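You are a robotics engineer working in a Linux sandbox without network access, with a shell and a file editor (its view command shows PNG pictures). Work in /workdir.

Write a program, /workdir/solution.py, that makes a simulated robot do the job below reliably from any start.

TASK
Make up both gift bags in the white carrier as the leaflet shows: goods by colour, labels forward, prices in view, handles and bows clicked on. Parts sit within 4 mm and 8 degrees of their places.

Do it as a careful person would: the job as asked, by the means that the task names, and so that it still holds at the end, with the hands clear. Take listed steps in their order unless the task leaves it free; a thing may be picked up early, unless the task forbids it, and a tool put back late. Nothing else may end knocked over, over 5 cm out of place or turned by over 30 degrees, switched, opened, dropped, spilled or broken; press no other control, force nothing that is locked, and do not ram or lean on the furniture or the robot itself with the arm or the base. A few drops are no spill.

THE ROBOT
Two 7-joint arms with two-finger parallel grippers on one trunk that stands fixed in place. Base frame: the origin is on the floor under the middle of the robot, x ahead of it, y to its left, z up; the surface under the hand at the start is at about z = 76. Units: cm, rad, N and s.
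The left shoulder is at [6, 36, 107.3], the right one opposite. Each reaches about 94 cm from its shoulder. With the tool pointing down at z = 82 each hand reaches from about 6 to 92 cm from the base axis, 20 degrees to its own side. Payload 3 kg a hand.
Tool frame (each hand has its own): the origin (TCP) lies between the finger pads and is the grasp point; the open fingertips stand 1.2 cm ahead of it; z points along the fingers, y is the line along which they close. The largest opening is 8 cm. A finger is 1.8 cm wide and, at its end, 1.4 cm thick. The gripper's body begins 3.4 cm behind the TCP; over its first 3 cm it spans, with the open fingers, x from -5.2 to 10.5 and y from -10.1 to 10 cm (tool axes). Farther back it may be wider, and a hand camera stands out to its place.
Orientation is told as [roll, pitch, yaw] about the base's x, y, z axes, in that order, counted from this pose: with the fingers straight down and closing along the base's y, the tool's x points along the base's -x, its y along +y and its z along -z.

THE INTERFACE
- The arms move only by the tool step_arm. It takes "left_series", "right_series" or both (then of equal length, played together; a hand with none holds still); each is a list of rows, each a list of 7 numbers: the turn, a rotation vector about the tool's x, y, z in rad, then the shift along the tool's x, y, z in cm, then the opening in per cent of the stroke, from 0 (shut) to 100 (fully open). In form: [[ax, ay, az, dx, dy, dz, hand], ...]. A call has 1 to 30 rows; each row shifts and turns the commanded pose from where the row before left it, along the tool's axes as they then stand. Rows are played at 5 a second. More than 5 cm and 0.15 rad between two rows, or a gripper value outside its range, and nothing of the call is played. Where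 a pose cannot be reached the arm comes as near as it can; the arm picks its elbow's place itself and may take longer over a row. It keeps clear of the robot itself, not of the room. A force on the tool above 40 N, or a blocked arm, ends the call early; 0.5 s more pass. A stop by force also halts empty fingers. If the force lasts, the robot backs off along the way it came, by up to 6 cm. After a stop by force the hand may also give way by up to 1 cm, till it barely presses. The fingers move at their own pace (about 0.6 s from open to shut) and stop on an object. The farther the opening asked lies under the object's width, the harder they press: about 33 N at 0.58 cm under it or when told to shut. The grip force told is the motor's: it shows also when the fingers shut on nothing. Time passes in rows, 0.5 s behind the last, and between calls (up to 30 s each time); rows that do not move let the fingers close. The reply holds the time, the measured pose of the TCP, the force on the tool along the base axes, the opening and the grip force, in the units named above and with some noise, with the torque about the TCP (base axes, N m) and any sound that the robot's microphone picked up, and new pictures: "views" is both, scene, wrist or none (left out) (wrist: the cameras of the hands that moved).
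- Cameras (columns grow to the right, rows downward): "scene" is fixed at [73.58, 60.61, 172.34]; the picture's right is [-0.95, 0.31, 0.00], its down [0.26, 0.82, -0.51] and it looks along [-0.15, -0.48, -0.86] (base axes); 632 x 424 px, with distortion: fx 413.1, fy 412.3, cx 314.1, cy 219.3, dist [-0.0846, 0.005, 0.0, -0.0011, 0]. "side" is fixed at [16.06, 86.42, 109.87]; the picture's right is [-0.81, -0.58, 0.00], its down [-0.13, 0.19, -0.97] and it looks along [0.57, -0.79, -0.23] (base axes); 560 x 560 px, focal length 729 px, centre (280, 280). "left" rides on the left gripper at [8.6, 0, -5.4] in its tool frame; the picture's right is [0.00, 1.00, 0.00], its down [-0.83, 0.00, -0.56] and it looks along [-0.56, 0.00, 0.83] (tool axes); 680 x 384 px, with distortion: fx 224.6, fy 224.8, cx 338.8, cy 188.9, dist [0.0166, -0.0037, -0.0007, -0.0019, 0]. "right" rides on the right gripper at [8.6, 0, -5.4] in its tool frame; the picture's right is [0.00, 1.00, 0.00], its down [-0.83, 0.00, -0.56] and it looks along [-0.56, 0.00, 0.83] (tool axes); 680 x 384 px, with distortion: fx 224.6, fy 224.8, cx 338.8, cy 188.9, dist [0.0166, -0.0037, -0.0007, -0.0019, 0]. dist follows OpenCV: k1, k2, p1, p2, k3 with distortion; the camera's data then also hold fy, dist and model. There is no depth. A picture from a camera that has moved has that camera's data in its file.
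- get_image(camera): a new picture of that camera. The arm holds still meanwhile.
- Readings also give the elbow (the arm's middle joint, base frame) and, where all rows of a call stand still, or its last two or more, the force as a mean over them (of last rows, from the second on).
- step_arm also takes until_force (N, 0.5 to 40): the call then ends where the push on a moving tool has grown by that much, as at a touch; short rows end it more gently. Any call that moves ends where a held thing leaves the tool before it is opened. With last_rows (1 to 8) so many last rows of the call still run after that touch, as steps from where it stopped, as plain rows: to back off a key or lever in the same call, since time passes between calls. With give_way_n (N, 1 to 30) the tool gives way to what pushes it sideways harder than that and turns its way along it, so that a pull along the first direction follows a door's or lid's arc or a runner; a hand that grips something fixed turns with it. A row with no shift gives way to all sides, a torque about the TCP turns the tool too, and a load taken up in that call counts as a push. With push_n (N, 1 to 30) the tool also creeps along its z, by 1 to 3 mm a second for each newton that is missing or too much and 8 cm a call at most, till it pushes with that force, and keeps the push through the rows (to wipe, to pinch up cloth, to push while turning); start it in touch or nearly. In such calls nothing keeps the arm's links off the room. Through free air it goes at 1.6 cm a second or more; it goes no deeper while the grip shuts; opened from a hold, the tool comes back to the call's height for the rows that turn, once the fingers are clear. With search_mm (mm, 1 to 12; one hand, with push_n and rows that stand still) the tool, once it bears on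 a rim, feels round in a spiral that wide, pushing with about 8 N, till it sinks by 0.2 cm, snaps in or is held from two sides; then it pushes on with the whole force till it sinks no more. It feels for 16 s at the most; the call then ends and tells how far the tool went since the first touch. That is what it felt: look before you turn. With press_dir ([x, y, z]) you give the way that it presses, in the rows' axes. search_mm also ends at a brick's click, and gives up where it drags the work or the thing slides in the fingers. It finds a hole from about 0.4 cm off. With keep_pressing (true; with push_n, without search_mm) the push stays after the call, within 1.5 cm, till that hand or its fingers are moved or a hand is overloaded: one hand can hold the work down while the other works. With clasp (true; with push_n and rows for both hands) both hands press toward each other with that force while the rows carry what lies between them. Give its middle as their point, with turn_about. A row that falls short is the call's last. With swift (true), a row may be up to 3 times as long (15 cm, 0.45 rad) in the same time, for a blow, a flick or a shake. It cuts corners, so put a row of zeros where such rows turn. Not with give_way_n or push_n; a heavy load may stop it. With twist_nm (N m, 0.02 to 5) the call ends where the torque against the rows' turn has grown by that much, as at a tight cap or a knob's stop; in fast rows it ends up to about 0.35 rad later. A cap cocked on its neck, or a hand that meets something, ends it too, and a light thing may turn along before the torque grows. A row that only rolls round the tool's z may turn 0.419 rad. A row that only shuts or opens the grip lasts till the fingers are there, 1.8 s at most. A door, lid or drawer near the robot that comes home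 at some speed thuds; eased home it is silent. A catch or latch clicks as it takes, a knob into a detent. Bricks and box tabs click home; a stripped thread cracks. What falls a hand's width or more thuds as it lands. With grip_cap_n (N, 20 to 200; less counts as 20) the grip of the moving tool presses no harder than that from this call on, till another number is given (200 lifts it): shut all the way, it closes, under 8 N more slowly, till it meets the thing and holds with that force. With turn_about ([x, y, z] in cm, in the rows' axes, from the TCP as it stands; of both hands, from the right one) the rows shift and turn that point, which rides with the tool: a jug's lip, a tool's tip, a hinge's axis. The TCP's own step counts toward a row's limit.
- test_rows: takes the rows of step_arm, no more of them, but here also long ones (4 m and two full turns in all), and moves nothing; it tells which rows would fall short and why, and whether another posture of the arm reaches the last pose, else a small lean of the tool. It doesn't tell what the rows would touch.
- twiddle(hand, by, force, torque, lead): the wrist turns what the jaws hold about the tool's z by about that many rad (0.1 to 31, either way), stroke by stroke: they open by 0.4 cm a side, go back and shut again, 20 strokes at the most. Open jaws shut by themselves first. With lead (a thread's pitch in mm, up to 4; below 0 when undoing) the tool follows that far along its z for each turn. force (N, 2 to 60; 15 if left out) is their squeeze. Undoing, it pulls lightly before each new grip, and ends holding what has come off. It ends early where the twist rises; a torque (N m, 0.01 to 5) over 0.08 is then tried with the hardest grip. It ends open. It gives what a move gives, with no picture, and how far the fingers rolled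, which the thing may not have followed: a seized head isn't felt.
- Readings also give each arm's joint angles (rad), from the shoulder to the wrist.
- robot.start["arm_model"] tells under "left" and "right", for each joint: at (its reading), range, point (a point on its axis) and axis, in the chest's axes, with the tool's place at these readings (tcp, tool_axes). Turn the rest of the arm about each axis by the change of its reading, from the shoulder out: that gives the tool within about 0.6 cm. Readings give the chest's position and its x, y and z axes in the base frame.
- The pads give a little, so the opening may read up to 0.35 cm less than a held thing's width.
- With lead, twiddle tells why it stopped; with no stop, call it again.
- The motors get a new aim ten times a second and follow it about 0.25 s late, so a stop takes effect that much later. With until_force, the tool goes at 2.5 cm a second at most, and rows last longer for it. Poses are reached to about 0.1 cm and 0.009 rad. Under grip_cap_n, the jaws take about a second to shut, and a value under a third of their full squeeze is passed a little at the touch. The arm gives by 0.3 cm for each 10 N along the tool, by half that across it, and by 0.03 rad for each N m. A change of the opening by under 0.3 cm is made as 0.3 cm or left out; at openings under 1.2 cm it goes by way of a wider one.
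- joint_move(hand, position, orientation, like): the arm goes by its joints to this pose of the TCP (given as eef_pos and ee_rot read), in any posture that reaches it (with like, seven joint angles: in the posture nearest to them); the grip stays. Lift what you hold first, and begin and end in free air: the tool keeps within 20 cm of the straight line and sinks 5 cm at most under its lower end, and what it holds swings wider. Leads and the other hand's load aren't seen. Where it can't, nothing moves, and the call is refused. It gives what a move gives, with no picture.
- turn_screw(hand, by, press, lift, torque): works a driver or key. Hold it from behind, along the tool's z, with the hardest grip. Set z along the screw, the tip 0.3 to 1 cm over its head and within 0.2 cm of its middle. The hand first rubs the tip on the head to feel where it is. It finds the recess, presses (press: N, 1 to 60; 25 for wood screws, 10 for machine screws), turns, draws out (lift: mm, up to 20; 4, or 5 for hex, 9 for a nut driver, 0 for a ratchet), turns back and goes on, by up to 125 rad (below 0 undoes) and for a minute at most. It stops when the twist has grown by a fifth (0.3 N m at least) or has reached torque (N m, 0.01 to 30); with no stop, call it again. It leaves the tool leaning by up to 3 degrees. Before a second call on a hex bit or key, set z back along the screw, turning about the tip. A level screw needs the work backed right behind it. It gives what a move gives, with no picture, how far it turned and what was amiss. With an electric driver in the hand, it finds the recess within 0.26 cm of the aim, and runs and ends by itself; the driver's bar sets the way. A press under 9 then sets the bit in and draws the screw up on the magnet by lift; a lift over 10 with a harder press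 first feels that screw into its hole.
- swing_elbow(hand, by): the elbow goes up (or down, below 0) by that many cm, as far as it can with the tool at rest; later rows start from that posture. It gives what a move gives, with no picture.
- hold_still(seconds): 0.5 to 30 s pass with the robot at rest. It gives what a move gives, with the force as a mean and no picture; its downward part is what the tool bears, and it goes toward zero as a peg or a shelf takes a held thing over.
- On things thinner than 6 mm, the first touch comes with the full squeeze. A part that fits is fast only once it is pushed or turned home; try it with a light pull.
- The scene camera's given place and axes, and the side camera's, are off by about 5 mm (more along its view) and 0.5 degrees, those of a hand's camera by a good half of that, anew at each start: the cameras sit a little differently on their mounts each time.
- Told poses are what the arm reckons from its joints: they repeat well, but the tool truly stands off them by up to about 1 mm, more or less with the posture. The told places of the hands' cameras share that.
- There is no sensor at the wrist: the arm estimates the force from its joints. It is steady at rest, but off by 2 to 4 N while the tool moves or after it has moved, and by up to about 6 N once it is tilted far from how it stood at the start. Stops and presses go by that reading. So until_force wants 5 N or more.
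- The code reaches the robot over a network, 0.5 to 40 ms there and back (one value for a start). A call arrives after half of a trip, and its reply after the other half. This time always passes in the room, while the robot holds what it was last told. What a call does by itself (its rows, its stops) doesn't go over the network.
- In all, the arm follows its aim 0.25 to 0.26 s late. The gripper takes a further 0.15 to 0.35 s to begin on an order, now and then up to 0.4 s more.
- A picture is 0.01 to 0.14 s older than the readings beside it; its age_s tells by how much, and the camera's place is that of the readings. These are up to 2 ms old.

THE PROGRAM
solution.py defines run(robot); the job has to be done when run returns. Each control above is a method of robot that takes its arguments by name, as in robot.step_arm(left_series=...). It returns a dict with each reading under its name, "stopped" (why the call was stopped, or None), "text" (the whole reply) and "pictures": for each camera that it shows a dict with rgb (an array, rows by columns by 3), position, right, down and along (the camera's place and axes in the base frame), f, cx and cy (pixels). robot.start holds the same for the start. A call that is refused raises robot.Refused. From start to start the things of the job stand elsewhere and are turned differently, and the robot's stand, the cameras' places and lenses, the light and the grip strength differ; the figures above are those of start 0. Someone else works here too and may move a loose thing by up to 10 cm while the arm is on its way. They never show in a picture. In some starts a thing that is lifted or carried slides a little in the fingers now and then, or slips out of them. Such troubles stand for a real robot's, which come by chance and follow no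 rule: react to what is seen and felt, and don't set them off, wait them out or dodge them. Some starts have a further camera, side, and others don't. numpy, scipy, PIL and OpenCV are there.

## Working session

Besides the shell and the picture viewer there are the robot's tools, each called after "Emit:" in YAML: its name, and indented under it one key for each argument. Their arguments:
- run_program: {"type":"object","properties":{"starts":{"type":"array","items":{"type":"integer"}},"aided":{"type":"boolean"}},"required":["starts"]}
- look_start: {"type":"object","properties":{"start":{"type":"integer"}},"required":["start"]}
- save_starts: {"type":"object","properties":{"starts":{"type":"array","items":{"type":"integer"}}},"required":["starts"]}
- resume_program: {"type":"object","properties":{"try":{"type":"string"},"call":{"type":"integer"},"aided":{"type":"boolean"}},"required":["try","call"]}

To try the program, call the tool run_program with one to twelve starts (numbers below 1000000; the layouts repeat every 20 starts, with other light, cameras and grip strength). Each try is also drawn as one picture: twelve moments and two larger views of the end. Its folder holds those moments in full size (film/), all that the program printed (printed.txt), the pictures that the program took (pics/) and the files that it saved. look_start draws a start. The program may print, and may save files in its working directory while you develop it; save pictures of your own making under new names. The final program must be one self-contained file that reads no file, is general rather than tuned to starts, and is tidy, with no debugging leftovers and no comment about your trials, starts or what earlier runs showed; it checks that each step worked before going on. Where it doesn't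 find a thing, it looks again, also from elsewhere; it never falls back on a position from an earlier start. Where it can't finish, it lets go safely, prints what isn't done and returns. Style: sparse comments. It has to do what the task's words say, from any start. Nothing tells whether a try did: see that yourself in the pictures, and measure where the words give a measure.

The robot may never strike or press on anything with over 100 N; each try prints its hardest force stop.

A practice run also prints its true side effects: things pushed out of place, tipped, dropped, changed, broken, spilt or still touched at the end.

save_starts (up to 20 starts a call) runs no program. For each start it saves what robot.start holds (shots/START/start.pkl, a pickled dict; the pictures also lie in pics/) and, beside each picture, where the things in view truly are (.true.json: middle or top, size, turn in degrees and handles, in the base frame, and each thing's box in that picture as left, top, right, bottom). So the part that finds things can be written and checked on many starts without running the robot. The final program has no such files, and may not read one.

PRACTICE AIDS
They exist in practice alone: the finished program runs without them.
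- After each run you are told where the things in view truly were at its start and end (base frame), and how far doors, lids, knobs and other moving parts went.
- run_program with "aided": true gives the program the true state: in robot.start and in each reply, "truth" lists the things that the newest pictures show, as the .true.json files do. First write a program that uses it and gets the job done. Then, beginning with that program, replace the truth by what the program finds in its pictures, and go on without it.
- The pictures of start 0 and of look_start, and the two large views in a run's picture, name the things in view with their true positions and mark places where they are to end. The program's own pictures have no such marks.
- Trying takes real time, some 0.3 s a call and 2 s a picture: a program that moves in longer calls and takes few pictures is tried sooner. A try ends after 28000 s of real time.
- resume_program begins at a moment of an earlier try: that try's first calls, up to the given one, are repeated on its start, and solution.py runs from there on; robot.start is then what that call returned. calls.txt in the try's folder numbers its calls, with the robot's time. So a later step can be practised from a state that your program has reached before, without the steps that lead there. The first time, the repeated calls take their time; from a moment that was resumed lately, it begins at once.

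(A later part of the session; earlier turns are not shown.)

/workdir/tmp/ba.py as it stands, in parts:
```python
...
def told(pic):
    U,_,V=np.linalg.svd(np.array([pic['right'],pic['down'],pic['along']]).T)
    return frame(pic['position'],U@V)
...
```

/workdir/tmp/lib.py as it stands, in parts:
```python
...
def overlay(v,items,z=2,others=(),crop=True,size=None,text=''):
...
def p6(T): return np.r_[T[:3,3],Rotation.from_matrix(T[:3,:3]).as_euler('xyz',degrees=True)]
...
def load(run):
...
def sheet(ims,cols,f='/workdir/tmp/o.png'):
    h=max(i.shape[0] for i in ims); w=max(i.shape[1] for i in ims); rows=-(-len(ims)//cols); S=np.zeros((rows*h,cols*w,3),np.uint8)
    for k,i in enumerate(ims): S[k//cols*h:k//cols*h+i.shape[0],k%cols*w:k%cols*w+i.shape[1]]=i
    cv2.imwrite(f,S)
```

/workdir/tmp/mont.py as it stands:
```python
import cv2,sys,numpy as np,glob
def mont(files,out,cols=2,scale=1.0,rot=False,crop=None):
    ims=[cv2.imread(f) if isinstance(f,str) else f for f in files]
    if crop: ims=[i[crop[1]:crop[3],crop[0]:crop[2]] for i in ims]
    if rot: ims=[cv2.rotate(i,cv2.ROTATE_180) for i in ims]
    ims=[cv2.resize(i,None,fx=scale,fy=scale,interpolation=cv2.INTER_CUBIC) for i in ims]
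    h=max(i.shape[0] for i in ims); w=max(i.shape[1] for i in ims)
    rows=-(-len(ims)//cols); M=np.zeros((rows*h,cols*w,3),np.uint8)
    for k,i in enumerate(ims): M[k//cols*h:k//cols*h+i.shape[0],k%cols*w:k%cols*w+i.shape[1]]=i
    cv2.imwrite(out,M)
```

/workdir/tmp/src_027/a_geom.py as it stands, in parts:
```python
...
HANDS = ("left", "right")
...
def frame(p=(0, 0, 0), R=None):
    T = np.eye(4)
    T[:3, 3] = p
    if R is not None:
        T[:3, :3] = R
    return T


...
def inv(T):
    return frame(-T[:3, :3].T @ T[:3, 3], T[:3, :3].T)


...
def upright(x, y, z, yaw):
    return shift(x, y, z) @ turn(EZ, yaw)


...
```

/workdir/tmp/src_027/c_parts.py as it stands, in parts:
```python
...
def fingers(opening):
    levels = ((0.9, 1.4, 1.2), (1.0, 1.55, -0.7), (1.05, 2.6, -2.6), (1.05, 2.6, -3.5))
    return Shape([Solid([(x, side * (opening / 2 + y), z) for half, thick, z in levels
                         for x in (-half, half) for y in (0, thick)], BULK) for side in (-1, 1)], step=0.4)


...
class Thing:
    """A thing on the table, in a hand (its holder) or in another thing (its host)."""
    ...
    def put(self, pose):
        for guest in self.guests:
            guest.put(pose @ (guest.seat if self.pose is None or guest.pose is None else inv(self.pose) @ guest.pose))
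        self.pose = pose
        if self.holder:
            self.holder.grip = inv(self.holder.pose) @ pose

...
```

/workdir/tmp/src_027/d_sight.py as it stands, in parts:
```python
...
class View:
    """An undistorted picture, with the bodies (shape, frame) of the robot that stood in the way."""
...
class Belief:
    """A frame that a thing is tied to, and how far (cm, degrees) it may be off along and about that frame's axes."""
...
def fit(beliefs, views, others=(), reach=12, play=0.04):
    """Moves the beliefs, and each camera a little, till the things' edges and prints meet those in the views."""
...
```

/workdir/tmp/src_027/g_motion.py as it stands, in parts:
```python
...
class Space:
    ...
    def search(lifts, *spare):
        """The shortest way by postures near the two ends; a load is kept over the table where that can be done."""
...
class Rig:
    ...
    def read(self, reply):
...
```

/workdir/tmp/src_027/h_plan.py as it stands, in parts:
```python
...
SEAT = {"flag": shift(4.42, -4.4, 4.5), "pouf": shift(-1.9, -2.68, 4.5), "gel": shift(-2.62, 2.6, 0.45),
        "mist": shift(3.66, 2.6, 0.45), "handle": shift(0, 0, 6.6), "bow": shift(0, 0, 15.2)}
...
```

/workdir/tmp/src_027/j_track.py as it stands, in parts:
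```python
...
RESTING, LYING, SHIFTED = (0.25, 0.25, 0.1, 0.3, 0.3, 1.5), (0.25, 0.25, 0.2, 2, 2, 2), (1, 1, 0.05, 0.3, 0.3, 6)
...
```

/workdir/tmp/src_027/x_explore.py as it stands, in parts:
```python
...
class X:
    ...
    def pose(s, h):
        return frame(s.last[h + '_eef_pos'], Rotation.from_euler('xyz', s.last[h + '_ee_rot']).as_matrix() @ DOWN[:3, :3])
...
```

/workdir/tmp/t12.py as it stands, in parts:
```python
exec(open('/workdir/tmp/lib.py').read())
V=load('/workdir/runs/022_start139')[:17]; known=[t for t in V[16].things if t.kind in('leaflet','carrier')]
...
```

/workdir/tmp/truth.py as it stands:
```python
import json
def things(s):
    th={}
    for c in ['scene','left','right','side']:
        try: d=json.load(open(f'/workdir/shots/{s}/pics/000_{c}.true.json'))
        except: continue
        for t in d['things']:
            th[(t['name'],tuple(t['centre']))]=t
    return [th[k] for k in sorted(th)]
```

```bash
cd /workdir && cat src/h_plan.py; sed -n 70,90p src/c_parts.py; sed -n 120,175p src/c_parts.py
```

```text
# ---------------------------------------------------------------- ways to hold each part

# What a grasp is good for: to seat the part, to carry it and hand it over, or only to lay it elsewhere.
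SEATS, CARRIES, SHIFTS = range(3)
# The tool's frame in the part's, the width held, the opening to come with, a cost and the use.
Grasp = namedtuple("Grasp", "frame width opening cost use")
STANDOFF = 6.0
BOTTLES = ("gel", "mist")


def pinches(centre, closing, approach, tilts, width, opening, cost=0.0, use=SEATS, back=0.0):
    """Both ways round, and tilted about the line along which the fingers close."""
    found = []
    for tilt, side in itertools.product(tilts, (1, -1)):
        y, z = side * unit(closing), spin(unit(closing) * np.radians(tilt)) @ unit(approach)
        T = frame(np.array(centre) - back * z, np.array([np.cross(y, z), y, z]).T)
        found.append(Grasp(T, width, opening, cost + (tilt / 50) ** 2, use))
    return found


def fan(limit, step=15):
    return np.arange(-limit, limit + 1, step)


def cap_pinches(height, width):
    return [g for a in range(0, 180, 15) for g in pinches((0, 0, height), turn(EZ, a)[:3, 0], -EZ, fan(60), width, width + 2.2)]


def nips(skin, centre):
    """Pinches on a flat part from either face, wherever two of its edges lie about parallel."""
    found = []
    for angle, side, lean, tilt in itertools.product(range(0, 180, 12), (90, -90), fan(15), fan(30)):
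        R = (turn(EY, angle) @ turn(EX, side + lean) @ turn(EY, tilt))[:3, :3]
        local = (skin - centre) @ R
        for aside, back in itertools.product(np.arange(-4.2, 4.3, 0.7), (0.2, 0.8)):
            tcp = aside * turn(EY, angle)[:3, 0] @ R - back * EZ
            beyond = np.maximum(np.abs(local[:, 0] - tcp[0]) - 0.9, local[:, 2] - tcp[2] - 1.2)
            inner, outer = local[beyond < -0.3, 1], local[beyond < 0.3, 1]
            if len(inner) > 20 and 1.5 < np.ptp(outer) < min(np.ptp(inner) + 0.55, 7.05):
                tcp[1] = (outer.min() + outer.max()) / 2
                cost = 2 * (np.ptp(outer) - np.ptp(inner)) + back / 2 + abs(aside) / 6 + (lean / 25) ** 2 + (tilt / 50) ** 2
                found += [Grasp(frame(centre + R @ tcp, R) @ turn(EZ, flip), np.ptp(inner), min(8, np.ptp(outer) + 1.2), cost, SHIFTS)
                          for flip in (0, 180)]
    return found


@lru_cache(None)
def grasps(kind):
    found, shape = [], SHAPES[kind]
    if kind == "tote":
        for s in (-1, 1):
            for y, z in ((-2.2, 8.6), (2.2, 8.6), (2.2, 7.2)):
                found += pinches((s * 6.3, y, z), EX, -EZ, fan(45), 0.3, 2.2, z - 6.9)
        for y, z in ((-5.2, 8.6), (5.2, 8.6), (5.2, 7.2)):
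            found += pinches((0, y, z), EY, -EZ, fan(45), 0.3, 2.2, z - 7.2)
    elif kind == "flag":
        for z in (7.4, 8.2):
            found += pinches((0, 0, z), EX, -EZ, fan(60, 7.5), 4.2, 6.0, 1.5 * (z - 7.4))
            found += pinches((0, 0, z), EY, -EZ, fan(90), 0.2, 2.0, 1.5 * (z - 7.4))
        found += pinches((0, 0, 3.8), EY, EZ, (-90, -60, 60, 90), 0.2, 2.0, use=CARRIES)
    elif kind == "pouf":
        for z in (5.7, 6.1, 6.9):
            found += pinches((0, 0, z), EY, -EZ, fan(45), 3.8, 5.4, 2 * (z - 5.7), back=0.9)
        for roll, side, back in itertools.product(fan(24, 12), (EY, -EY), (0.2, 0.9)):
            found += pinches((0, 0, 4.5), turn(EY, roll)[:3, 0], side, fan(60, 10), 7, 8, 1 + back + abs(roll) / 15, CARRIES, back)
        for roll, lean, back in itertools.product(range(0, 360, 20), (0, -22, 22), (1.6, 2.8)):
            T = shift(0, 0, 4.5) @ turn(EY, roll) @ shift(0, 0, -back) @ turn(EX, lean)
            found += pinches(T[:3, 3], T[:3, 1], T[:3, 2], [0], 4, 5.4 + abs(lean) / 20, back + abs(lean) / 15, CARRIES)
    elif kind == "gel":
        found += cap_pinches(15.4, 3.6)
        for s, z in itertools.product((-1, 1), (6, 8, 10)):
            found += pinches((0, 0, z), EX, (0, s, -0.27), fan(30), 6.6, 8, 1, CARRIES, 0.4)
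    elif kind == "mist":
        found += cap_pinches(16.9, 3.1)
        for a, z, (use, back) in itertools.product(fan(35, 5), (5.5, 7.5, 9.5), ((CARRIES, 0.5), (SHIFTS, 1.1), (SHIFTS, 1.6))):
            across, toward = turn(EZ, a)[:3, :2].T
            found += pinches((0, 0, z), across, -toward, fan(30), 4.5, 5.9, back + abs(z - 7.5) / 4 + abs(a) / 50, use, back)
    elif kind == "handle":
        found += pinches((0, 0, 16.1), EY, -EZ, fan(60, 7.5), 0.5, 2.4, back=-0.3)
        for s in (-1, 1):
            found += pinches((s * 5.78, 0, 14.78), EY, (-s, 0, -1), fan(45), 0.5, 2.4, 0.2, CARRIES)
            found += pinches((s * 7.1, 0, 10), EY, -s * EX, fan(45), 0.5, 2.4, 0.5, CARRIES)
            for (centre, closing), back in itertools.product((((0, 0, 16.1), EZ), ((7.1, 0, 10), EX), ((-7.1, 0, 10), EX)), (0, 1)):
                found += pinches(centre, closing, s * EY, fan(45 * (1 - back)), 0.5, 2.4, 0.5 + 2 * back, CARRIES, back)
    elif kind == "bow":
        found += pinches((0, 0, 4.6), EY, -EZ, fan(90), 3.8, 5.4, back=0.9)
        for s in (-1, 1):
            found += pinches((s * 2.2, 0, 4), EY, -s * EX, fan(30), 3.0, 5.4, 0.5, CARRIES, 0.3)
            for back in (0, 0.5, 1.0):
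                found += pinches((0, 0, 0.15), EX, (0, s, 0.4), fan(40, 10), 1.8, 3.2, 0.3 + back, CARRIES, back)
        found += nips(np.vstack([solid.skin(0.15) for solid in (*shape.solids[:3], RIBBON.solids[0])]), np.array([0, 0, 4.0]))
    return [g for g in found if fingers(round(g.opening, 1)).clearance(g.frame, shape.skin) > 0.1
            and PALM.clearance(g.frame, shape.skin) > 0.15]


def holds(options, pose, rise, space, slack=0.0):
    """For each grasp, the cost to one arm of holding the part at this pose and lifting it; infinite if it can't."""
    hand, cost = space.arm.name, np.full(len(options), np.inf)
    tools = pose @ np.array([g.frame for g in options]).reshape(-1, 4, 4)
    index = np.nonzero((np.linalg.norm(tools[:, :3, 3] - 20.7 * tools[:, :3, 2] - SHOULDER[hand], axis=1) < 81)
                       & (tools[:, 2, 2] < 0.3))[0]
    if not len(index):
        return cost
    tools, margin = tools[index], 0.08 - 0.06 * slack
    solved = [postures(hand, T, margin) for T in (shift(0, 0, rise) @ tools, tools @ shift(0, 0, -STANDOFF))]
    solved.append(solve_arm(hand, tools, solved[1][0], 12, margin))
    ok = np.all([met & (space.arm_room(q) > 0.5 - slack) for q, met in solved], 0)
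    least = np.max([strain(q) for q, _ in solved], 0) + [options[i].cost for i in index]
    rough = 0
    for n in np.nonzero(ok)[0][np.argsort(least[ok])]:
        grasp, T = options[index[n]], tools[n]
        if grasp.use == SHIFTS and rough > 20:
            continue
        ways = [T @ shift(0, 0, -d) for d in (0, 3, STANDOFF)] + [moved(T, (0, 0, f * rise)) for f in (0.5, 1)]
        tips = space.least(fingers(round(grasp.opening, 1)), [T @ shift(0, 0, -d) for d in (0, 2, 4)], 0.12 - 0.3 * slack)
        palm = tips and space.least(PALM, ways, 0.5 - 0.4 * slack)
        if palm:
            cost[index[n]] = least[n] + 0.15 / (tips + 0.12) + 0.8 / (palm + 0.5)
            rough += grasp.use == SHIFTS
    return cost


def passable(given, taken):
    """Whether one hand can come to a grasp, and the other leave its own, without the two touching."""
    if SHIFTS in (given.use, taken.use) or given.frame[:3, 2] @ taken.frame[:3, 2] > 0.3 or apart(given.frame, taken.frame)[0] < 2:
        return False
    for fixed, moving in ((given, taken), (taken, given)):
        tips, palm = (apply(fixed.frame, s.skin) for s in (fingers(round(fixed.width, 1)), PALM))
        for T in (moving.frame, moving.frame @ shift(0, 0, -2), moving.frame @ shift(0, 0, -STANDOFF)):
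            if PALM.clearance(T, np.vstack([tips, palm])) < 1 or fingers(moving.opening).clearance(T, palm) < 1 or \
                    min(fingers(round(w, 1)).clearance(T, tips) for w in (moving.opening, moving.width)) < 0.45:
                return False
    return True


# ---------------------------------------------------------------- planning a part's way to its seat

# Where each part sits in its host; how high it is lifted from the table, and how high above its seat it is lined up.
SEAT = {"flag": shift(4.42, -4.4, 4.5), "pouf": shift(-1.9, -2.68, 4.5), "gel": shift(-2.62, 2.6, 0.45),
        "mist": shift(3.66, 2.6, 0.45), "handle": shift(0, 0, 6.6), "bow": shift(0, 0, 15.2)}
POCKETS = shift(-8.75, 0, 0.95), shift(8.75, 0, 0.95)
LIFT = {"tote": 3, "flag": 3, "pouf": 3.5, "gel": 2.5, "mist": 2.5, "handle": 5.5, "bow": 3}
HOVER = {"tote": 4.2, "flag": 6.2, "pouf": 6.4, "gel": 12, "mist": 12, "handle": 9.3, "bow": 3.8}
# How far each part may be tipped forward to stay put on the table.
AT_REST = {"tote": (0,), "pouf": (0, 85, -85), "gel": (0, 90, -90), "mist": (0, 90), "bow": (82, -82)}

# What to do next with a part held so: "seat" it, "rest" it at a pose, or "pass" it at a pose to the other hand's grasp.
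Step = namedtuple("Step", "cost arm grasp action pose taken", defaults=(None, None))


def lift_of(part):
    return (HOVER if part.host else LIFT)[part.kind]


def cheapest(costs, count):
    return [i for i in np.argsort(costs)[:count] if np.isfinite(costs[i])]


class Plan:
    """The cheapest way to bring a part to its goal: directly, by way of the table, or from hand to hand.

    With no goal, the part is only to be put down, upright if it can stand.
    """

    def __init__(self, rig, part, goal, shunned, slack):
        self.rig, self.part, self.goal, self.slack, self.options = rig, part, goal, slack, list(grasps(part.kind))
        self.spaces, self.count = [rig.space(arm, part, alone=True) for arm in rig.arms], len(self.options)
        self.fits = lru_cache(None)(lambda i, j: passable(self.options[i], self.options[j]))
        if part.holder:
            self.options.append(part.holder.grasp._replace(frame=inv(part.holder.grip)))
        self.uses = np.array([[g.use for g in self.options]] * 2)
        self.penalty = np.array([[2.0 * sum(a is arm and g is grasp for a, g in shunned) for grasp in self.options] for arm in rig.arms])
        if part.holder:
            self.penalty[1 - rig.arms.index(part.holder), -1] = np.inf
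            self.now = np.where(np.arange(len(self.options)) == self.count, self.penalty, np.inf)
        else:
            fit_for = np.where(self.uses == SEATS, part.pose[2, 2] > 0.7, not standing(part.pose)) | (part.kind not in BOTTLES)
            self.now = self.holds(part.pose, lift_of(part), fit_for) + self.penalty
        seating = (self.uses == SEATS) & np.isfinite(self.penalty)
        self.last = np.where(seating, 0, np.inf) if goal is None else self.holds(goal, HOVER[part.kind], seating)

    def holds(self, pose, rise, wanted):
        cost = np.full(wanted.shape, np.inf)
        for row, space, wish in zip(cost, self.spaces, wanted):
            index = np.nonzero(wish)[0]
            for slack, index in ((self.slack, index[index < self.count]), (1, index[index >= self.count])):
                row[index] = holds([self.options[i] for i in index], pose, rise, space, slack)
        return cost

    def step(self, costs, extra, *action):
        k, i = np.unravel_index(costs.argmin(), costs.shape)
        return Step(costs[k, i] + extra, self.rig.arms[k], self.options[i], *action)

    def best(self):
        step = self.step(self.now + self.last, np.inf if self.goal is None else 0, "seat")
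        self.last[:, self.count:] = np.inf
        if np.isinf(step.cost) or step.cost > 6 and not self.part.holder:
            if self.goal is not None and self.part.kind in ("flag", "pouf", "handle", "bow"):
                step = min([step, *self.passes()], key=lambda s: s.cost)
            if step.cost > 12 or step.action == "seat":
                step = min([step, *self.rests()], key=lambda s: s.cost)
        return step if np.isfinite(step.cost) else None

    def onward(self):
        """What is left to do, for each grasp by which the part might be picked up lying."""
        cost = np.full(self.last.shape, np.inf)
        for k, i in np.argwhere(self.uses[:, :self.count] == CARRIES):
            erects = self.part.kind == "pouf" and self.options[i].frame[2, 2] < -0.6
            if erects or self.part.kind in BOTTLES or self.goal is None:
                cost[k, i] = 6
            else:
                cost[k, i] = next((3 + self.last[1 - k, j] for j in cheapest(self.last[1 - k], 8) if self.fits(i, j)), np.inf)
        return cost

    def rests(self):
        kind, steps = self.part.kind, []
        for tip in AT_REST.get(kind, ()) if np.isfinite(self.now).any() else ():
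            onward, leeway = self.onward() if tip else self.last, shift(0, 0, 0.6 * (kind == "bow"))
            for poses in free_places(self.rig, self.part, tip, self.spaces[0], 0 if self.goal is not None else self.part.middle[1]):
                for pose in poses:
                    put = self.now + self.holds(leeway @ pose, LIFT[kind], np.isfinite(self.now))
                    if np.isfinite(put).any():
                        after = (self.holds(pose, LIFT[kind], np.isfinite(onward)) + onward).min()
                        steps.append(self.step(put, 3 + after, "rest", pose))
                if any(s.cost < self.now.min() + onward.min() + 8 for s in steps):
                    return steps
        return steps

    def passes(self):
        options, ways, now = self.options, [], np.where(self.uses == SHIFTS, np.inf, self.now)
        first, last = ([cheapest(row, 14) for row in costs] for costs in (now, self.last + self.penalty))
        for k in (0, 1):
            ways += [(now[k, i] + self.last[1 - k, j] + self.penalty[1 - k, j] + 3, k, i, j) for i in first[k] for j in last[1 - k]]
            ways += [(now[k, i] + self.last[k, j] + options[m].cost + self.penalty[1 - k, m] + 7, k, i, m, j)
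                     for i in first[k] for j in last[k] for m in np.nonzero(self.uses[k, :self.count] != SHIFTS)[0]]
        meet = lru_cache(None)(lambda k, i, j: self.meeting(k, options[i], options[j]))
        for cost, k, *chain in sorted(ways):
            pairs = list(zip(chain, chain[1:]))
            if all(self.fits(*pair) for pair in pairs) and all(meet((k + n) % 2, *pair) is not None for n, pair in enumerate(pairs)):
                return [Step(cost, self.rig.arms[k], options[chain[0]], "pass", meet(k, *pairs[0]), options[chain[1]])]
            if meet.cache_info().currsize > 25:
                break
        return []

    def meeting(self, k, given, taken):
        """A pose of the part in free air at which both arms hold it with ease."""
        turns = Rotation.random(500, random_state=1).as_matrix()
        ways = turns @ np.array([given.frame[:3, 2], taken.frame[:3, 2]])[::1 - 2 * k].T
        turns = turns[np.argsort(ways[:, 1, 0] - ways[:, 1, 1] + 0.6 * ways[:, 2].sum(1) - 0.6 * ways[:, 0].sum(1))[:90]]
        middle = (given.frame[:3, 3] + taken.frame[:3, 3]) / 2
        for place in ((self.rig.brink + 6, 0, 101), (self.rig.brink + 6, 0, 108), (52, 0, 108)):
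            poses = np.array([frame(place - R @ middle, R) for R in turns])
            cost, balls = np.zeros(len(poses)), []
            sides = ((self.spaces[k], given), (self.spaces[1 - k], taken))
            for space, grasp in sides:
                (q, ok), (away, also) = (postures(space.arm.name, poses @ grasp.frame @ shift(0, 0, -d), 0.08) for d in (0, STANDOFF))
                cost += np.where(ok & also & (space.arm_room(q) > 2), np.maximum(strain(q), strain(away)), np.inf)
                balls.append(links(space.arm.name, q)[1])
            cost[np.linalg.norm(balls[0][:, :, None] - balls[1][:, None], axis=3).min((1, 2)) < 2 * Space.BALL + 6] = np.inf
            for i in cheapest(cost, None):
                if all(space.hand_room(poses[i] @ grasp.frame @ shift(0, 0, -d), grasp.opening) > 2
                       for space, grasp in sides for d in (0, STANDOFF)) and self.spaces[0].room(poses[i], self.part.shape) > 2:
                    return poses[i]
        return None


def plan(rig, part, goal, shunned=()):
    """The next step for a part, with less and less room to spare if there is no other way; or None."""
    return next(filter(None, (Plan(rig, part, goal, shunned, slack).best() for slack in (0, 0.6, 1))), None)


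def ground(rig, points):
    """The height of the bare cloth or board at points of the table top; nan where there is neither."""
    bare, seen = np.zeros((2, len(points)))
    for view in rig.overview:
        shown = view.shows(points) & (unit(view.pose[:3, 3] - points)[:, 2] > 0.8)
        bare, seen = bare + shown * (sample(view.pale, view.project(points)[:, None])[:, 0] > 0.6), seen + shown
    heights = np.where(bare > 0.6 * seen, TABLE, np.nan)
    for stand in rig.known():
        if stand.kind in ("tray", "board"):
            heights[(np.abs(apply(inv(stand.pose), points)[:, :2]) < stand.shape.high[:2]).all(1)] = TABLE + 0.8
    return heights


def free_places(rig, part, tip, space, side):
    """For a few places with room for a part that is tipped so, the handiest first: the poses it can have there."""
    shape, corner = SHAPES[part.kind], np.array([36, -66, TABLE])
    tipped = turn(EX, tip) @ frame(-shape.middle)
    tipped = shift(0, 0, -apply(tipped, shape.corners)[:, 2].min()) @ tipped
    heights = ground(rig, corner + np.c_[np.argwhere(np.ones((60, 133))), np.zeros(60 * 133)]).reshape(60, 133)
    places = np.array([(x, y, TABLE) for x in np.arange(50, 80, 2.0) for y in np.arange(-50, 51, 2.0)])
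    room = space.tree.query(places + (0, 0, 4.5))[0]
    cost = np.abs(places[:, 1] - side) / 10 + np.abs(places[:, 0] - 62) / 10 + 3 / np.clip(room - 3.5, 0.1, 6)
    foot, done = apply(tipped, shape.skin[::5]) * (1, 1, 0), []
    foot += 1.5 * unit(foot)
    for place in places[np.argsort(cost)]:
        if len(done) < 6 and all(np.linalg.norm(place - other) > 8 for other in done):
            poses = []
            for yaw in range(-180, 180, 30):
                under = heights[tuple(np.round(apply(upright(*place, yaw), foot) - corner).astype(int).T[:2])]
                if np.ptp(under) == 0 and space.room(upright(*place[:2], under[0] + 1.2, yaw) @ tipped, shape) > 1:
                    poses.append(upright(*place[:2], under[0], yaw) @ tipped)
            if len(poses) > (1 if shape.radius > 9 else 3):
                done.append(place)
                yield poses
                 prints=[Print(colour + " mist", 0.1, 13.4, wrapped(2.25, 2.25), colour) for colour in COLOURS])


LEAF = [(-3.05, 1.4, 3), (-3.35, 1.3, 4), (-3.45, 1.3, 5), (-3.25, 1.3, 6), (-2.85, 1.3, 7), (-2.15, 1.4, 8), (-1.45, 1.2, 9)]


def pouf_shape():
    rings = [ring(-0.05, 0.05, 4.52 + 4.45 * np.sin(a), 3.5 * np.cos(a) ** 0.89, 24, 0.6 / np.cos(a) ** 0.22)
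             for a in np.linspace(-1.45, 1.45, 13)]
    leaf = [(x + dx, y, z) for x, _, z in LEAF[:5] + [(-3.05, 0, 8.8), (-1.25, 0, 9.5)] for dx in (-0.3, 0.3) for y in (0.6, 2)]
    return Shape([Solid(np.vstack(rings), TINT), Solid(leaf, BULK)])


def bow_shape():
    clip = [box((-0.9, 0.9), ys, zs, TINT) for ys, zs in (((-0.58, 0.58), (1.15, 2.7)), ((-0.58, -0.36), (0, 1.15)),
                                                          ((0.36, 0.58), (0, 1.15)))]
    lobes = [Solid(corners.reshape(-1, 3) * 0.04 - (4.5, 4.5, 0), TINT) for corners in pattern("bow")]
    return Shape(clip + lobes + [box((-0.5, 0.5), (-1.1, 0.6), (2.6, 3.7))], step=0.4)


def flag_shape():
RIBBON = Shape([Solid(np.vstack([solid.corners for solid in SHAPES["bow"].solids[3:]]), BULK)])
FLAG_SLOTS, HANDLE_SLOTS = [shift(9.5, y, 0) for y in (5.2, 10.7)], [shift(0, y, 0) for y in (7, 12.5)]


class Thing:
    """A thing on the table, in a hand (its holder) or in another thing (its host)."""

    def __init__(self, kind, colour=None, pose=None, shape=None):
        self.kind, self.colour, self.pose, self.shape = kind, colour, pose, shape or SHAPES[kind]
        self.name = f"{colour} {kind}" if colour else kind
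        self.prints = [p for p in self.shape.prints if p.colour in (None, colour)]
        self.holder = self.host = self.origin = self.seat = None
        self.guests, self.faced, self.placed, self.adrift, self.clarity = [], True, False, False, 1.0

    @property
    def middle(self):
        return apply(self.pose, self.shape.middle)

    def put(self, pose):
        for guest in self.guests:
            guest.put(pose @ (guest.seat if self.pose is None or guest.pose is None else inv(self.pose) @ guest.pose))
        self.pose = pose
        if self.holder:
            self.holder.grip = inv(self.holder.pose) @ pose

    def squash(self, ratio):
        """A soft part gives along the line on which the fingers close, and springs back."""
        self.shape = SHAPES[self.kind]
        if self.kind in ("bow", "pouf") and ratio < 0.94:
            squeeze = inv(self.holder.grip) @ np.diag([1, ratio, 1, 1]) @ self.holder.grip
            self.shape = Shape([Solid(apply(squeeze, s.corners), s.look) for s in self.shape.solids], step=0.5)

    def lodge(self, host, seat=None):
        if self.host:
            self.host.guests.remove(self)
        self.host, self.seat, self.placed = host, seat, False
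        if host:
            host.guests.append(self)
```

```bash
cd /workdir && cat tmp/lib.py; cat runs/027_start176/pics/245_left.json; sed -n 1,140p src/d_sight.py
```

```text
import pickle,sys,time,glob,os
sys.path.insert(0,'/workdir/tmp')
from mont import mont
for _f in sorted(glob.glob('/workdir/src/[a-m]_*.py')): exec(compile(open(_f).read(),_f,'exec'))
np.set_printoptions(precision=2,suppress=True,linewidth=170)
def bright(a,g=0.7): return np.clip((a/255.)**g*255,0,255).astype(np.uint8)
def oldviews(S):
    out=[]
    for s in S:
        L=Lens(); sc=[(fingers(round(s['w'],1)),s['T'])]
        if 'poses' in s:
            o='left' if s['hand']=='right' else 'right'; sc+=[(fingers(round(s['widths'][o],1)),s['poses'][o]),(PALM,s['poses'][o])]
        v=View(s['pic'],L,sc); L.fix=inv(v.told)@s['C']; L.white=np.float32({'left':(195,162,140),'right':(190,176,160)}[s['hand']]); v.tag=s['tag']; out.append(v)
    return out
def overlay(v,items,z=2,others=(),crop=True,size=None,text=''):
    im=cv2.resize(bright(v.raw[...,::-1]),None,fx=z,fy=z,interpolation=cv2.INTER_CUBIC); U=[]
    for k,(sh,T) in enumerate(items):
        P=outline(sh,T,v.pose[:3,3])[0]
        if len(P): P=P[v.shows(P,[b for j,b in enumerate(items) if j!=k]+list(others))]
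        for u in (v.project(P)+.5)*z-.5: cv2.circle(im,(int(round(u[0]*8)),int(round(u[1]*8))),6,[(0,255,0),(255,255,0),(0,0,255)][min(k,1)],-1,cv2.LINE_AA,3)
        if k==0: U=v.project(apply(T,sh.corners))*z
    if crop:
        lo,hi=np.clip(U.min(0),0,v.size*z),np.clip(U.max(0),0,v.size*z); c=(lo+hi)/2; r=int(max((hi-lo).max()/2*1.15,40))
        im=cv2.getRectSubPix(im,(2*r,2*r),(float(c[0]),float(c[1])))
        im=cv2.resize(im,(size or 480,)*2,interpolation=cv2.INTER_AREA if 2*r>(size or 480) else cv2.INTER_CUBIC)
    if v.pose[2,1]>-0.05: im=cv2.rotate(im,cv2.ROTATE_180)
    if text: cv2.putText(im,text,(5,16),0,0.5,(0,0,0),3); cv2.putText(im,text,(5,16),0,0.5,(0,255,255),1)
    return im
def rect(v,T,plane,lim,ppc=40,grid=1,label=''):
    ax,val=plane; u=np.arange(lim[0],lim[1],1/ppc); w=np.arange(lim[3],lim[2],-1/ppc); U,V=np.meshgrid(u,w)
    P=np.stack({'z':[U,V,0*U+val],'y':[U,0*U+val,V],'x':[0*U+val,U,V]}[ax],-1)
    px=v.project(apply(T,P)).astype(np.float32)
    o=bright(cv2.remap(v.raw,px[...,0],px[...,1],cv2.INTER_CUBIC))[...,::-1].copy()
    for a in np.arange(np.ceil(lim[0]),lim[1],grid):
        for b in np.arange(np.ceil(lim[2]),lim[3],grid):
            cv2.drawMarker(o,(int(round((a-lim[0])*ppc)),int(round((lim[3]-b)*ppc))),(0,255,0) if a and b else (255,255,0),cv2.MARKER_CROSS,5,1)
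        cv2.putText(o,'%g'%a,(int((a-lim[0])*ppc)-5,12),0,0.4,(255,0,0),1)
    for b in np.arange(np.ceil(lim[2]),lim[3],grid): cv2.putText(o,'%g'%b,(0,int((lim[3]-b)*ppc)+4),0,0.4,(255,0,0),1)
    cv2.putText(o,label+' %s=%g'%plane,(25,30),0,0.55,(0,0,0),2)
    return o
def p6(T): return np.r_[T[:3,3],Rotation.from_matrix(T[:3,:3]).as_euler('xyz',degrees=True)]
from truth import things as _things
NAMES={'gift tote':'tote','rose pouf':'pouf','shower gel':'gel','body mist':'mist','tote handle':'handle','clip bow':'bow','price flag':'flag','bag carrier':'carrier','bag leaflet':'leaflet'}
def from_truth(ts):
    out=[]
    for t in ts:
        k=[v for n,v in NAMES.items() if n in t['name']]
        if not k: continue
        k=k[0]; c={'purple':'purple','violet':'purple','orange':'orange','citrus':'orange'}.get(t['name'].split()[0])
        if k=='leaflet': continue
        T=upright(*t['centre'],t['yaw'])@turn(EX,t['tilt'] if k!='flag' else -t['tilt'])@shift(0,0,-t['size'][2]/2)
        out.append(Thing(k,c,T))
    return out
OFFS={0:(0,0),1:(0,0),2:(5,5),3:(5,5),4:(0,0),5:(-5,-5),6:(0,10),7:(5,0),8:(5,5),9:(0,0),10:(5,0),11:(0,5),12:(5,5),13:(0,5),14:(5,-10),15:(-5,5),16:(5,-10),17:(0,-5),18:(0,-10),19:(-5,10)}
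def load(run):
    run=glob.glob('/workdir/runs/%03d_*'%run)[0] if isinstance(run,int) else run
    V=[]; lenses={}
    for k,s in enumerate(pickle.load(open(run+'/log.pkl','rb'))):
        h=s['hand']; o='left' if h=='right' else 'right'
        if h not in lenses: lenses[h]=Lens(); lenses[h].fix,lenses[h].white=s['lens']
        sc=[(fingers(round(s['widths'][h],1)),s['poses'][h]),(fingers(round(s['widths'][o],1)),s['poses'][o]),(PALM,s['poses'][o])]
        v=View(dict(s['pic'],rgb=cv2.imdecode(s['png'],1)),lenses[h],sc); v.tag,v.id,v.hand,v.log=s['tag'],k,h,s; del s['png']
        v.things=[Thing(*t) for t in s['things'] if t[0] in SHAPES]; V.append(v)
    return V
def upr(v,txt=True):
    a=bright(v.raw[...,::-1]).copy()
    if v.pose[2,1]>-0.05: a=cv2.rotate(a,cv2.ROTATE_180)
    if txt: cv2.putText(a,f"{v.id} {v.hand[0]} {v.tag}",(10,20),0,0.7,(0,255,0),2)
    return a
def get(v,name): return [t for t in v.things if t.name==name][0]
def truths(V):
    seen={}
    for v in V:
        for t in v.log['truth'] or []: seen[t['name'],tuple(t['centre'])]=t
    return list(seen.values())
def rig_at(V,k):
    """a Rig (no robot) as it stood at view k"""
    s=V[k].log; rig=Rig.__new__(Rig); rig.robot=None; rig.overview=V[:16]; rig.things=V[k].things
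    rig.left,rig.right=rig.arms=[Arm(h) for h in HANDS]; rig.left.other,rig.right.other=rig.right,rig.left
    for a in rig.arms:
        a.aim=a.pose=s['poses'][a.name]; a.joints=s['joints'][a.name]; a.width=a.opening=s['widths'][a.name]; a.lens=[v for v in V if v.hand==a.name][0].lens
    survey_table(rig)
    return rig
def hold(rig,arm,part): arm.load,part.holder=part,arm; part.put(part.pose)
def sheet(ims,cols,f='/workdir/tmp/o.png'):
    h=max(i.shape[0] for i in ims); w=max(i.shape[1] for i in ims); rows=-(-len(ims)//cols); S=np.zeros((rows*h,cols*w,3),np.uint8)
    for k,i in enumerate(ims): S[k//cols*h:k//cols*h+i.shape[0],k%cols*w:k%cols*w+i.shape[1]]=i
    cv2.imwrite(f,S)
{"position": [78.05, 4.4, 92.01], "right": [1.0, -0.009, 0.0049], "down": [-0.0032, 0.1696, 0.9855], "along": [-0.0096, -0.9855, 0.1695], "f": 224.6, "cx": 338.8, "cy": 188.9, "fy": 224.8, "dist": [0.0166, -0.0037, -0.0007, -0.0019, 0], "model": "radial", "age_s": 0.043}

# ---------------------------------------------------------------- pictures

def ramp(x, low, high):
    return np.clip((x - low) / (high - low), 0, 1)


def tint(rgb, colour):
    """How surely white-balanced pixels have this colour, from 0 to 1."""
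    r, g, b = np.moveaxis(np.log(np.maximum(rgb, 0) + 0.03), -1, 0)
    if colour == "purple":
        return ramp(b - g, 0.08, 0.3) * ramp(b - r, -0.15, 0.0)
    return ramp(r - b, 0.55, 1.0) * ramp(g - b, 0.05, 0.2) * ramp(r - g, 0.2, 0.35)


def sample(image, pixels):
    flat = pixels.reshape(-1, pixels.shape[-2], 2).astype(np.float32)
    values = cv2.remap(image, flat, None, cv2.INTER_LINEAR, borderMode=cv2.BORDER_REPLICATE)
    return values.reshape(pixels.shape[:-1] + image.shape[2:])


class Lens:
    """What is learnt about one hand camera: how it truly sits, and what white looks like to it."""

    def __init__(self):
        self.fix, self.white = np.eye(4), np.array([200, 180, 160], np.float32)


class View:
    """An undistorted picture, with the bodies (shape, frame) of the robot that stood in the way."""

    def __init__(self, picture, lens, screens):
        self.K = np.array([[picture["f"], 0, picture["cx"]], [0, picture.get("fy", picture["f"]), picture["cy"]], [0, 0, 1]])
        self.size = np.array(picture["rgb"].shape[1::-1])
        maps = cv2.initUndistortRectifyMap(self.K, np.array(picture.get("dist", np.zeros(5))), None, self.K,
                                           tuple(self.size), cv2.CV_32FC1)
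        self.raw = cv2.remap(picture["rgb"], *maps, cv2.INTER_CUBIC, borderMode=cv2.BORDER_REPLICATE)
        U, _, V = np.linalg.svd(np.array([picture["right"], picture["down"], picture["along"]]).T)
        self.told, self.lens, self.screens = frame(picture["position"], U @ V), lens, screens

    @property
    def pose(self):
        return self.told @ self.lens.fix

    @property
    def rgb(self):
        return self.raw / self.lens.white

    @property
    def pale(self):
        return np.minimum.reduce(cv2.split(self.rgb))

    def project(self, points):
        local = apply(inv(self.pose), points)
        return local[..., :2] / np.maximum(local[..., 2:], 1e-3) * np.diag(self.K)[:2] + self.K[:2, 2]

    def rays(self, pixels):
        return unit(np.concatenate([(pixels - self.K[:2, 2]) / np.diag(self.K)[:2], np.ones_like(pixels[..., :1])], -1))

    def shows(self, points, bodies=(), grow=0.15):
        pixels = self.project(points)
        shown = ((pixels > 4) & (pixels < self.size - (5, 26))).all(1)
        for shape, T in (*self.screens, *bodies):
            if shown.any():
                shown[shown] = ~shape.hides(T, self.pose[:3, 3], points[shown], grow)
        return shown


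# ---------------------------------------------------------------- fitting shapes to pictures

def outline(shape, T, eye):
    """The edges of a shape that show from the eye: points, tangents, inward hints, looks, and which bound it."""
    e = shape.edges
    toward = apply(inv(T), eye) - e[:, :3]
    one, other = (toward * e[:, 6:9]).sum(1) > 0, (toward * e[:, 9:12]).sum(1) > 0
    bend = (e[:, 6:9] * e[:, 9:12]).sum(1)
    keep = (one != other) | (one & other & ((bend < 0.5) | (bend > 0.99995)))
    keep[keep] = ~shape.hides(T, eye, apply(T, e[keep, :3]), -0.03)
    e, R = e[keep], T[:3, :3].T
    return apply(T, e[:, :3]), e[:, 3:6] @ R, -(e[:, 6:9] + e[:, 9:12]) @ R, e[:, 12], (one != other)[keep]


def edge_cues(thing, T, view, bodies, reach):
    """For each edge point in view: the picture's normal there, and where and how strongly edges lie along it."""
    points, tangents, inward, looks, bounding = outline(thing.shape, T, view.pose[:3, 3])
    pixels = view.project(points)
    along = view.project(points + 0.01 * tangents) - pixels
    keep = view.shows(points, bodies) & (np.linalg.norm(along, axis=1) > 1e-4 * view.K[0, 0] / 3)
    if keep.sum() < 3:
        return None
    points, pixels, along, looks, bounding = points[keep], pixels[keep], unit(along[keep]), looks[keep], bounding[keep]
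    normals = along[:, ::-1] * (1, -1)
    inward = view.project(points + 0.01 * inward[keep]) - pixels
    normals *= np.where((normals * inward).sum(1, keepdims=True) > 0, -1, 1)
    steps = np.arange(-reach - 3, reach + 4.0)
    grid, rgb = pixels[:, None] + steps[:, None] * normals[:, None], view.rgb
    profile = sum(sample(rgb, grid + k * along[:, None]) for k in (-1.5, 0, 1.5)) / 3
    slope = np.linalg.norm(profile[:, 3:-1] - profile[:, 1:-3], axis=2)
    before, here, after = slope[:, :-2], slope[:, 1:-1], slope[:, 2:]
    peak = (here > before) & (here >= after)
    offsets = steps[3:-3] + 0.5 * (after - before) / np.maximum(2 * here - before - after, 1e-6) * peak
    contrast = here / (profile[:, 3:-3].mean(2) + 0.25)
    weights = peak * contrast ** 2 / (contrast ** 2 + 0.08 ** 2)
    if thing.colour and (looks == TINT).any():
        own = tint(profile, thing.colour)
        inside, outside = own[:, 1:-5], own[:, 6:]
        gate = np.where(bounding[:, None], inside * (1 - 0.7 * outside), np.minimum(inside, outside) * 0.6)
        weights *= np.where(looks[:, None] == TINT, gate, 0.6)
    return points, pixels, normals, offsets, weights


def adjoint(T, centre):
    """Maps a small motion in the frame T to one in world axes about the centre."""
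    R, A = T[:3, :3], np.zeros((6, 6))
    A[:3, :3], A[3:, 3:], A[:3, 3:] = R, R, np.cross(T[:3, 3] - centre, R.T).T
    return A


class Belief:
    """A frame that a thing is tied to, and how far (cm, degrees) it may be off along and about that frame's axes."""

    def __init__(self, thing, anchor, spread, start=None):
        self.thing, self.anchor, self.spread = thing, anchor, np.array(spread) * ([1] * 3 + [np.pi / 180] * 3)
        self.prior = self.pose = thing.pose if start is None else start
        self.score = self.support = 0.0


def fit(beliefs, views, others=(), reach=12, play=0.04):
    """Moves the beliefs, and each camera a little, till the things' edges and prints meet those in the views."""
    centre, n = beliefs[0].thing.middle, len(beliefs)
    about = lambda x: shift(*centre) @ twist(x) @ shift(*-centre)
    drift = np.zeros((len(views), 6))
    for blur in [b for b in (reach / 2.5, reach / 6) if b > 1.5] + [1.2]:
        cues = []
        for i, belief in enumerate(beliefs):
            bodies = [(t.shape, t.pose) for t in others] + [(b.thing.shape, b.pose) for b in beliefs if b is not belief]
            for j, view in enumerate(views):
                T = about(-drift[j]) @ belief.pose
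                for cue in (edge_cues(belief.thing, T, view, bodies, int(2.5 * blur + 1)),
```

```bash
cd /workdir && cat > tmp/p176.py <<'E'
exec(open('/workdir/tmp/lib.py').read())
import json
V28=load('/workdir/runs/028_start176'); lens={h:[v for v in V28 if v.hand==h][0].lens for h in HANDS}
def pv(f):
    d='/workdir/runs/027_start176/pics/'+f; j=json.load(open(d+'.json')); j['rgb']=cv2.imread(d+'.png')[...,::-1].copy(); h=f.split('_')[1]
    v=View(j,lens[h],[]); cam=frame((8.6,0,-5.4),np.array([[0,1,0],[-.83,0,-.56],[-.56,0,.83]]).T); v.tool=v.told@inv(cam); v.screens=[(fingers(8),v.tool)]; v.id=f; return v
tote=Thing('tote','orange',upright(79.1,-19.7,76.95,-90))
def est(fs,start,spread=(.5,.5,.3,6,12,6)):
    Vs=[pv(f) for f in fs]; p=Thing('pouf','orange',start)
    b=Belief(tote,frame(tote.middle),RESTING); fit([b],Vs,[p],8); tote.put(b.pose)
    b=Belief(p,start@frame(p.shape.middle),spread); fit([b],Vs,[tote],14); p.put(b.pose)
    m=frame(p.shape.middle); print(fs[0],'%.2f'%b.score,p6(inv(tote.pose@SEAT['pouf']@m)@p.pose@m))
    return [overlay(v,[(p.shape,p.pose),(tote.shape,tote.pose)],3,size=380,text=v.id) for v in Vs]
g=tote.pose@SEAT['pouf']
ims=est('250_right 253_right 255_right 258_right 260_right 266_right'.split(),g)
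ims+=est('308_left 309_right 314_right 317_right 319_right'.split(),g)
sheet(ims,4)
for f in '222_left 226_right 234_left 246_right 279_right 291_right 309_right'.split(): print(f,p6(pv(f).tool))
E
python tmp/p176.py
```

```text
250_right 0.68 [ -0.18  -0.2   -0.01   0.06   2.08 -14.24]
308_left 0.65 [ 0.44 -0.14 -0.04  0.11  4.55  5.54]
222_left [ 78.07   2.3   95.86 179.57  47.97  89.6 ]
226_right [  76.29  -17.54   94.52 -179.53    2.17   79.43]
234_left [ 77.94  -4.06  97.67 179.3   65.77  88.84]
246_right [  76.29  -17.52   94.06 -178.98    1.46   79.93]
279_right [ 76.29 -17.74  94.4  179.65 -15.27 -89.68]
291_right [ 76.49 -17.36  94.4  166.73 -21.13 -76.66]
309_right [ 77.28 -14.83  93.5  167.2  -21.46 -76.82]
```

View /workdir/tmp/o.png

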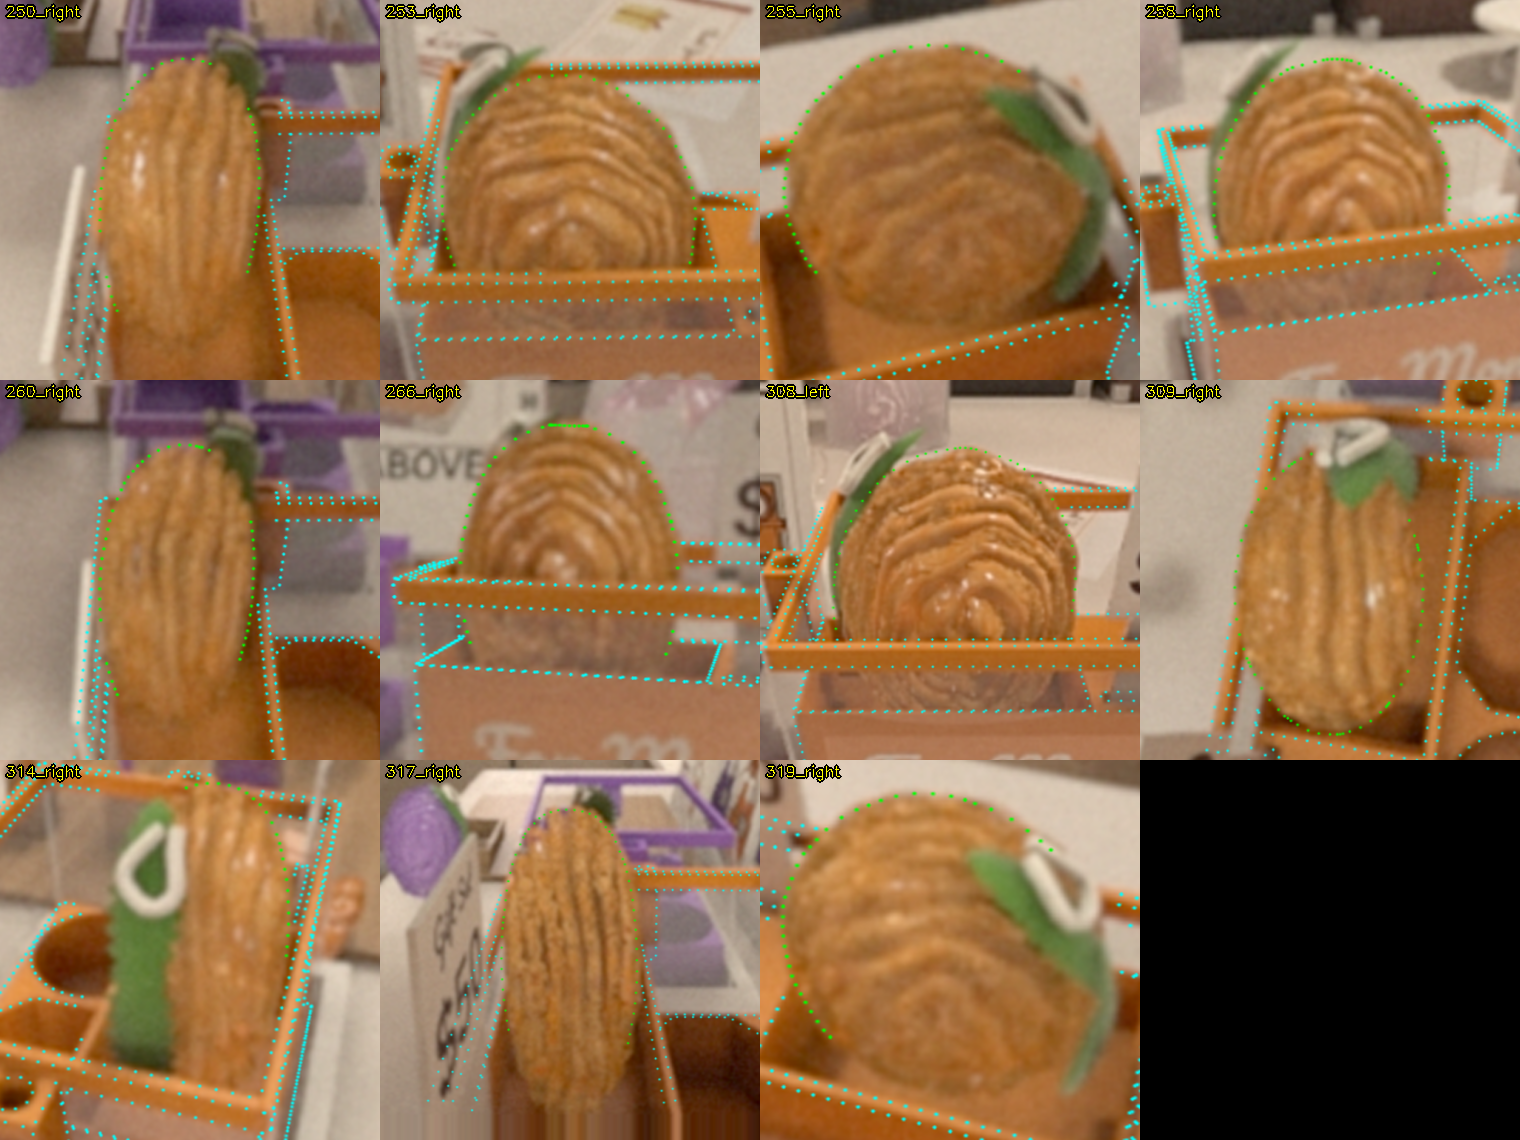

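```bash
cd /workdir && cat > tmp/pin.py <<'E'
import glob,re,numpy as np
rows=[]
for f in sorted(glob.glob('/workdir/runs/0[12][0-9]_*/trace.txt')):
    r=int(f.split('/')[3][:3])
    if r<19 or r==20: continue
    L=open(f).read().split('\n')
    for k,l in enumerate(L):
        if re.match(r' (orange|purple) pouf (seat|rest)$',l):
            for m in L[k+1:k+25]:
                g=re.search(r'fit \[.*\] (\w+) pouf s(\S+) n(\d+) d \[(.*)\|(.*)\] err \[(.*)\] yaw (\S+) tilt (\S+)/(\S+)',m)
                if g:
                    d=np.array((g[4]+' '+g[5]).split(),float); e=np.array(g[6].split(),float)
                    rows.append((f.split('/')[3],l.strip(),g[2],d,e,float(g[7]),float(g[8]),g[9])); break
print(len(rows))
Y=np.array([r[5] for r in rows]); print('yaw err pct',np.percentile(np.abs(Y),[50,80,90,95,98]))
for r in rows:
    if np.abs(r[3][3:]).max()>2.5 or abs(r[5])>3.5 or (r[7]!='None' and float(r[7])>4): print(r[0],r[1],r[2],'d',r[3].round(1),'e',r[4],'yaw',r[5],'tilt',r[6],r[7])
E
python tmp/pin.py
```

```text
114
yaw err pct [0.9   1.7   2.87  7.245 8.818]
019_start87 orange pouf seat 0.54/0.64/0.60/0.60 d [-0.2 -0.1 -0.3  2.9  5.5 -9.3] e [-0.12  0.17 -0.29] yaw -9.0 tilt 6.2 1
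019_start87 orange pouf seat 0.58/0.62/0.58 d [-0.  -0.   0.1 -1.7 -1.2  2.6] e [-0.23  0.17 -0.11] yaw -6.4 tilt 2.2 6
019_start94 purple pouf seat 0.72/0.72/0.72 d [ 0.  -0.2 -0.  -0.8 -0.6  3. ] e [-0.15 -0.12  0.03] yaw -0.3 tilt 0.8 1
019_start98 purple pouf seat 0.08/0.13 d [-0.  0. -0.  0.  0.  0.] e [ 2.77  0.49 10.47] yaw -73.3 tilt 0.5 57
021_start125 purple pouf seat 0.58/0.67/0.69/0.69 d [-0.1  0.  -0.1  1.2  5.2 -9.3] e [-0.02  0.15 -0.17] yaw -8.1 tilt 5.3 0
021_start125 purple pouf seat 0.65/0.63/0.65 d [ 0.   0.  -0.   0.2 -0.6  0.1] e [-0.01  0.13 -0.11] yaw -7.7 tilt 0.2 5
021_start125 purple pouf seat 0.71/0.72/0.71 d [-0.  -0.  -0.8  2.2 -0.1 -3.5] e [-0.02  0.09 -0.04] yaw -1.4 tilt 2.2 4
022_start134 orange pouf seat 0.54/0.61/0.68/0.68 d [ 0.2  0.2 -0.4  5.6 13.6 -9.8] e [ 0.19 -0.03 -0.42] yaw -13.2 tilt 15.4 1
022_start134 orange pouf seat 0.54/0.60/0.64/0.64 d [-0.1 -0.1  0.4 -6.  -6.6  7.9] e [ 0.   -0.04 -0.04] yaw -7.0 tilt 8.1 14
022_start134 orange pouf seat 0.60/0.64/0.60 d [ 0.1  0.  -0.3  0.2 -1.2 -2.8] e [ 0.04 -0.08 -0.31] yaw -8.3 tilt 0.7 5
022_start134 orange pouf seat 0.57/0.62/0.63/0.57 d [-0.1  0.  -0.1  0.4 -0.2 -1.2] e [ 0.03 -0.03 -0.13] yaw -4.2 tilt 0.7 1
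022_start137 purple pouf seat 0.61/0.69/0.68/0.68 d [ 0.1  0.1 -0.1  0.5  5.8 -5.4] e [-0.03 -0.01 -0.06] yaw -5.4 tilt 5.5 1
024_start139 orange pouf seat 0.63/0.65/0.63 d [ 0.2 -0.1 -0.2 -3.1 -0.2 -0.3] e [-0.09 -0.06 -0.02] yaw -1.1 tilt 3.0 3
025_start171 purple pouf seat 0.74/0.74/0.74 d [-0.1  0.  -0.1  2.8  0.8 -1.2] e [-0.08 -0.1  -0.07] yaw 2.9 tilt 2.9 4
```

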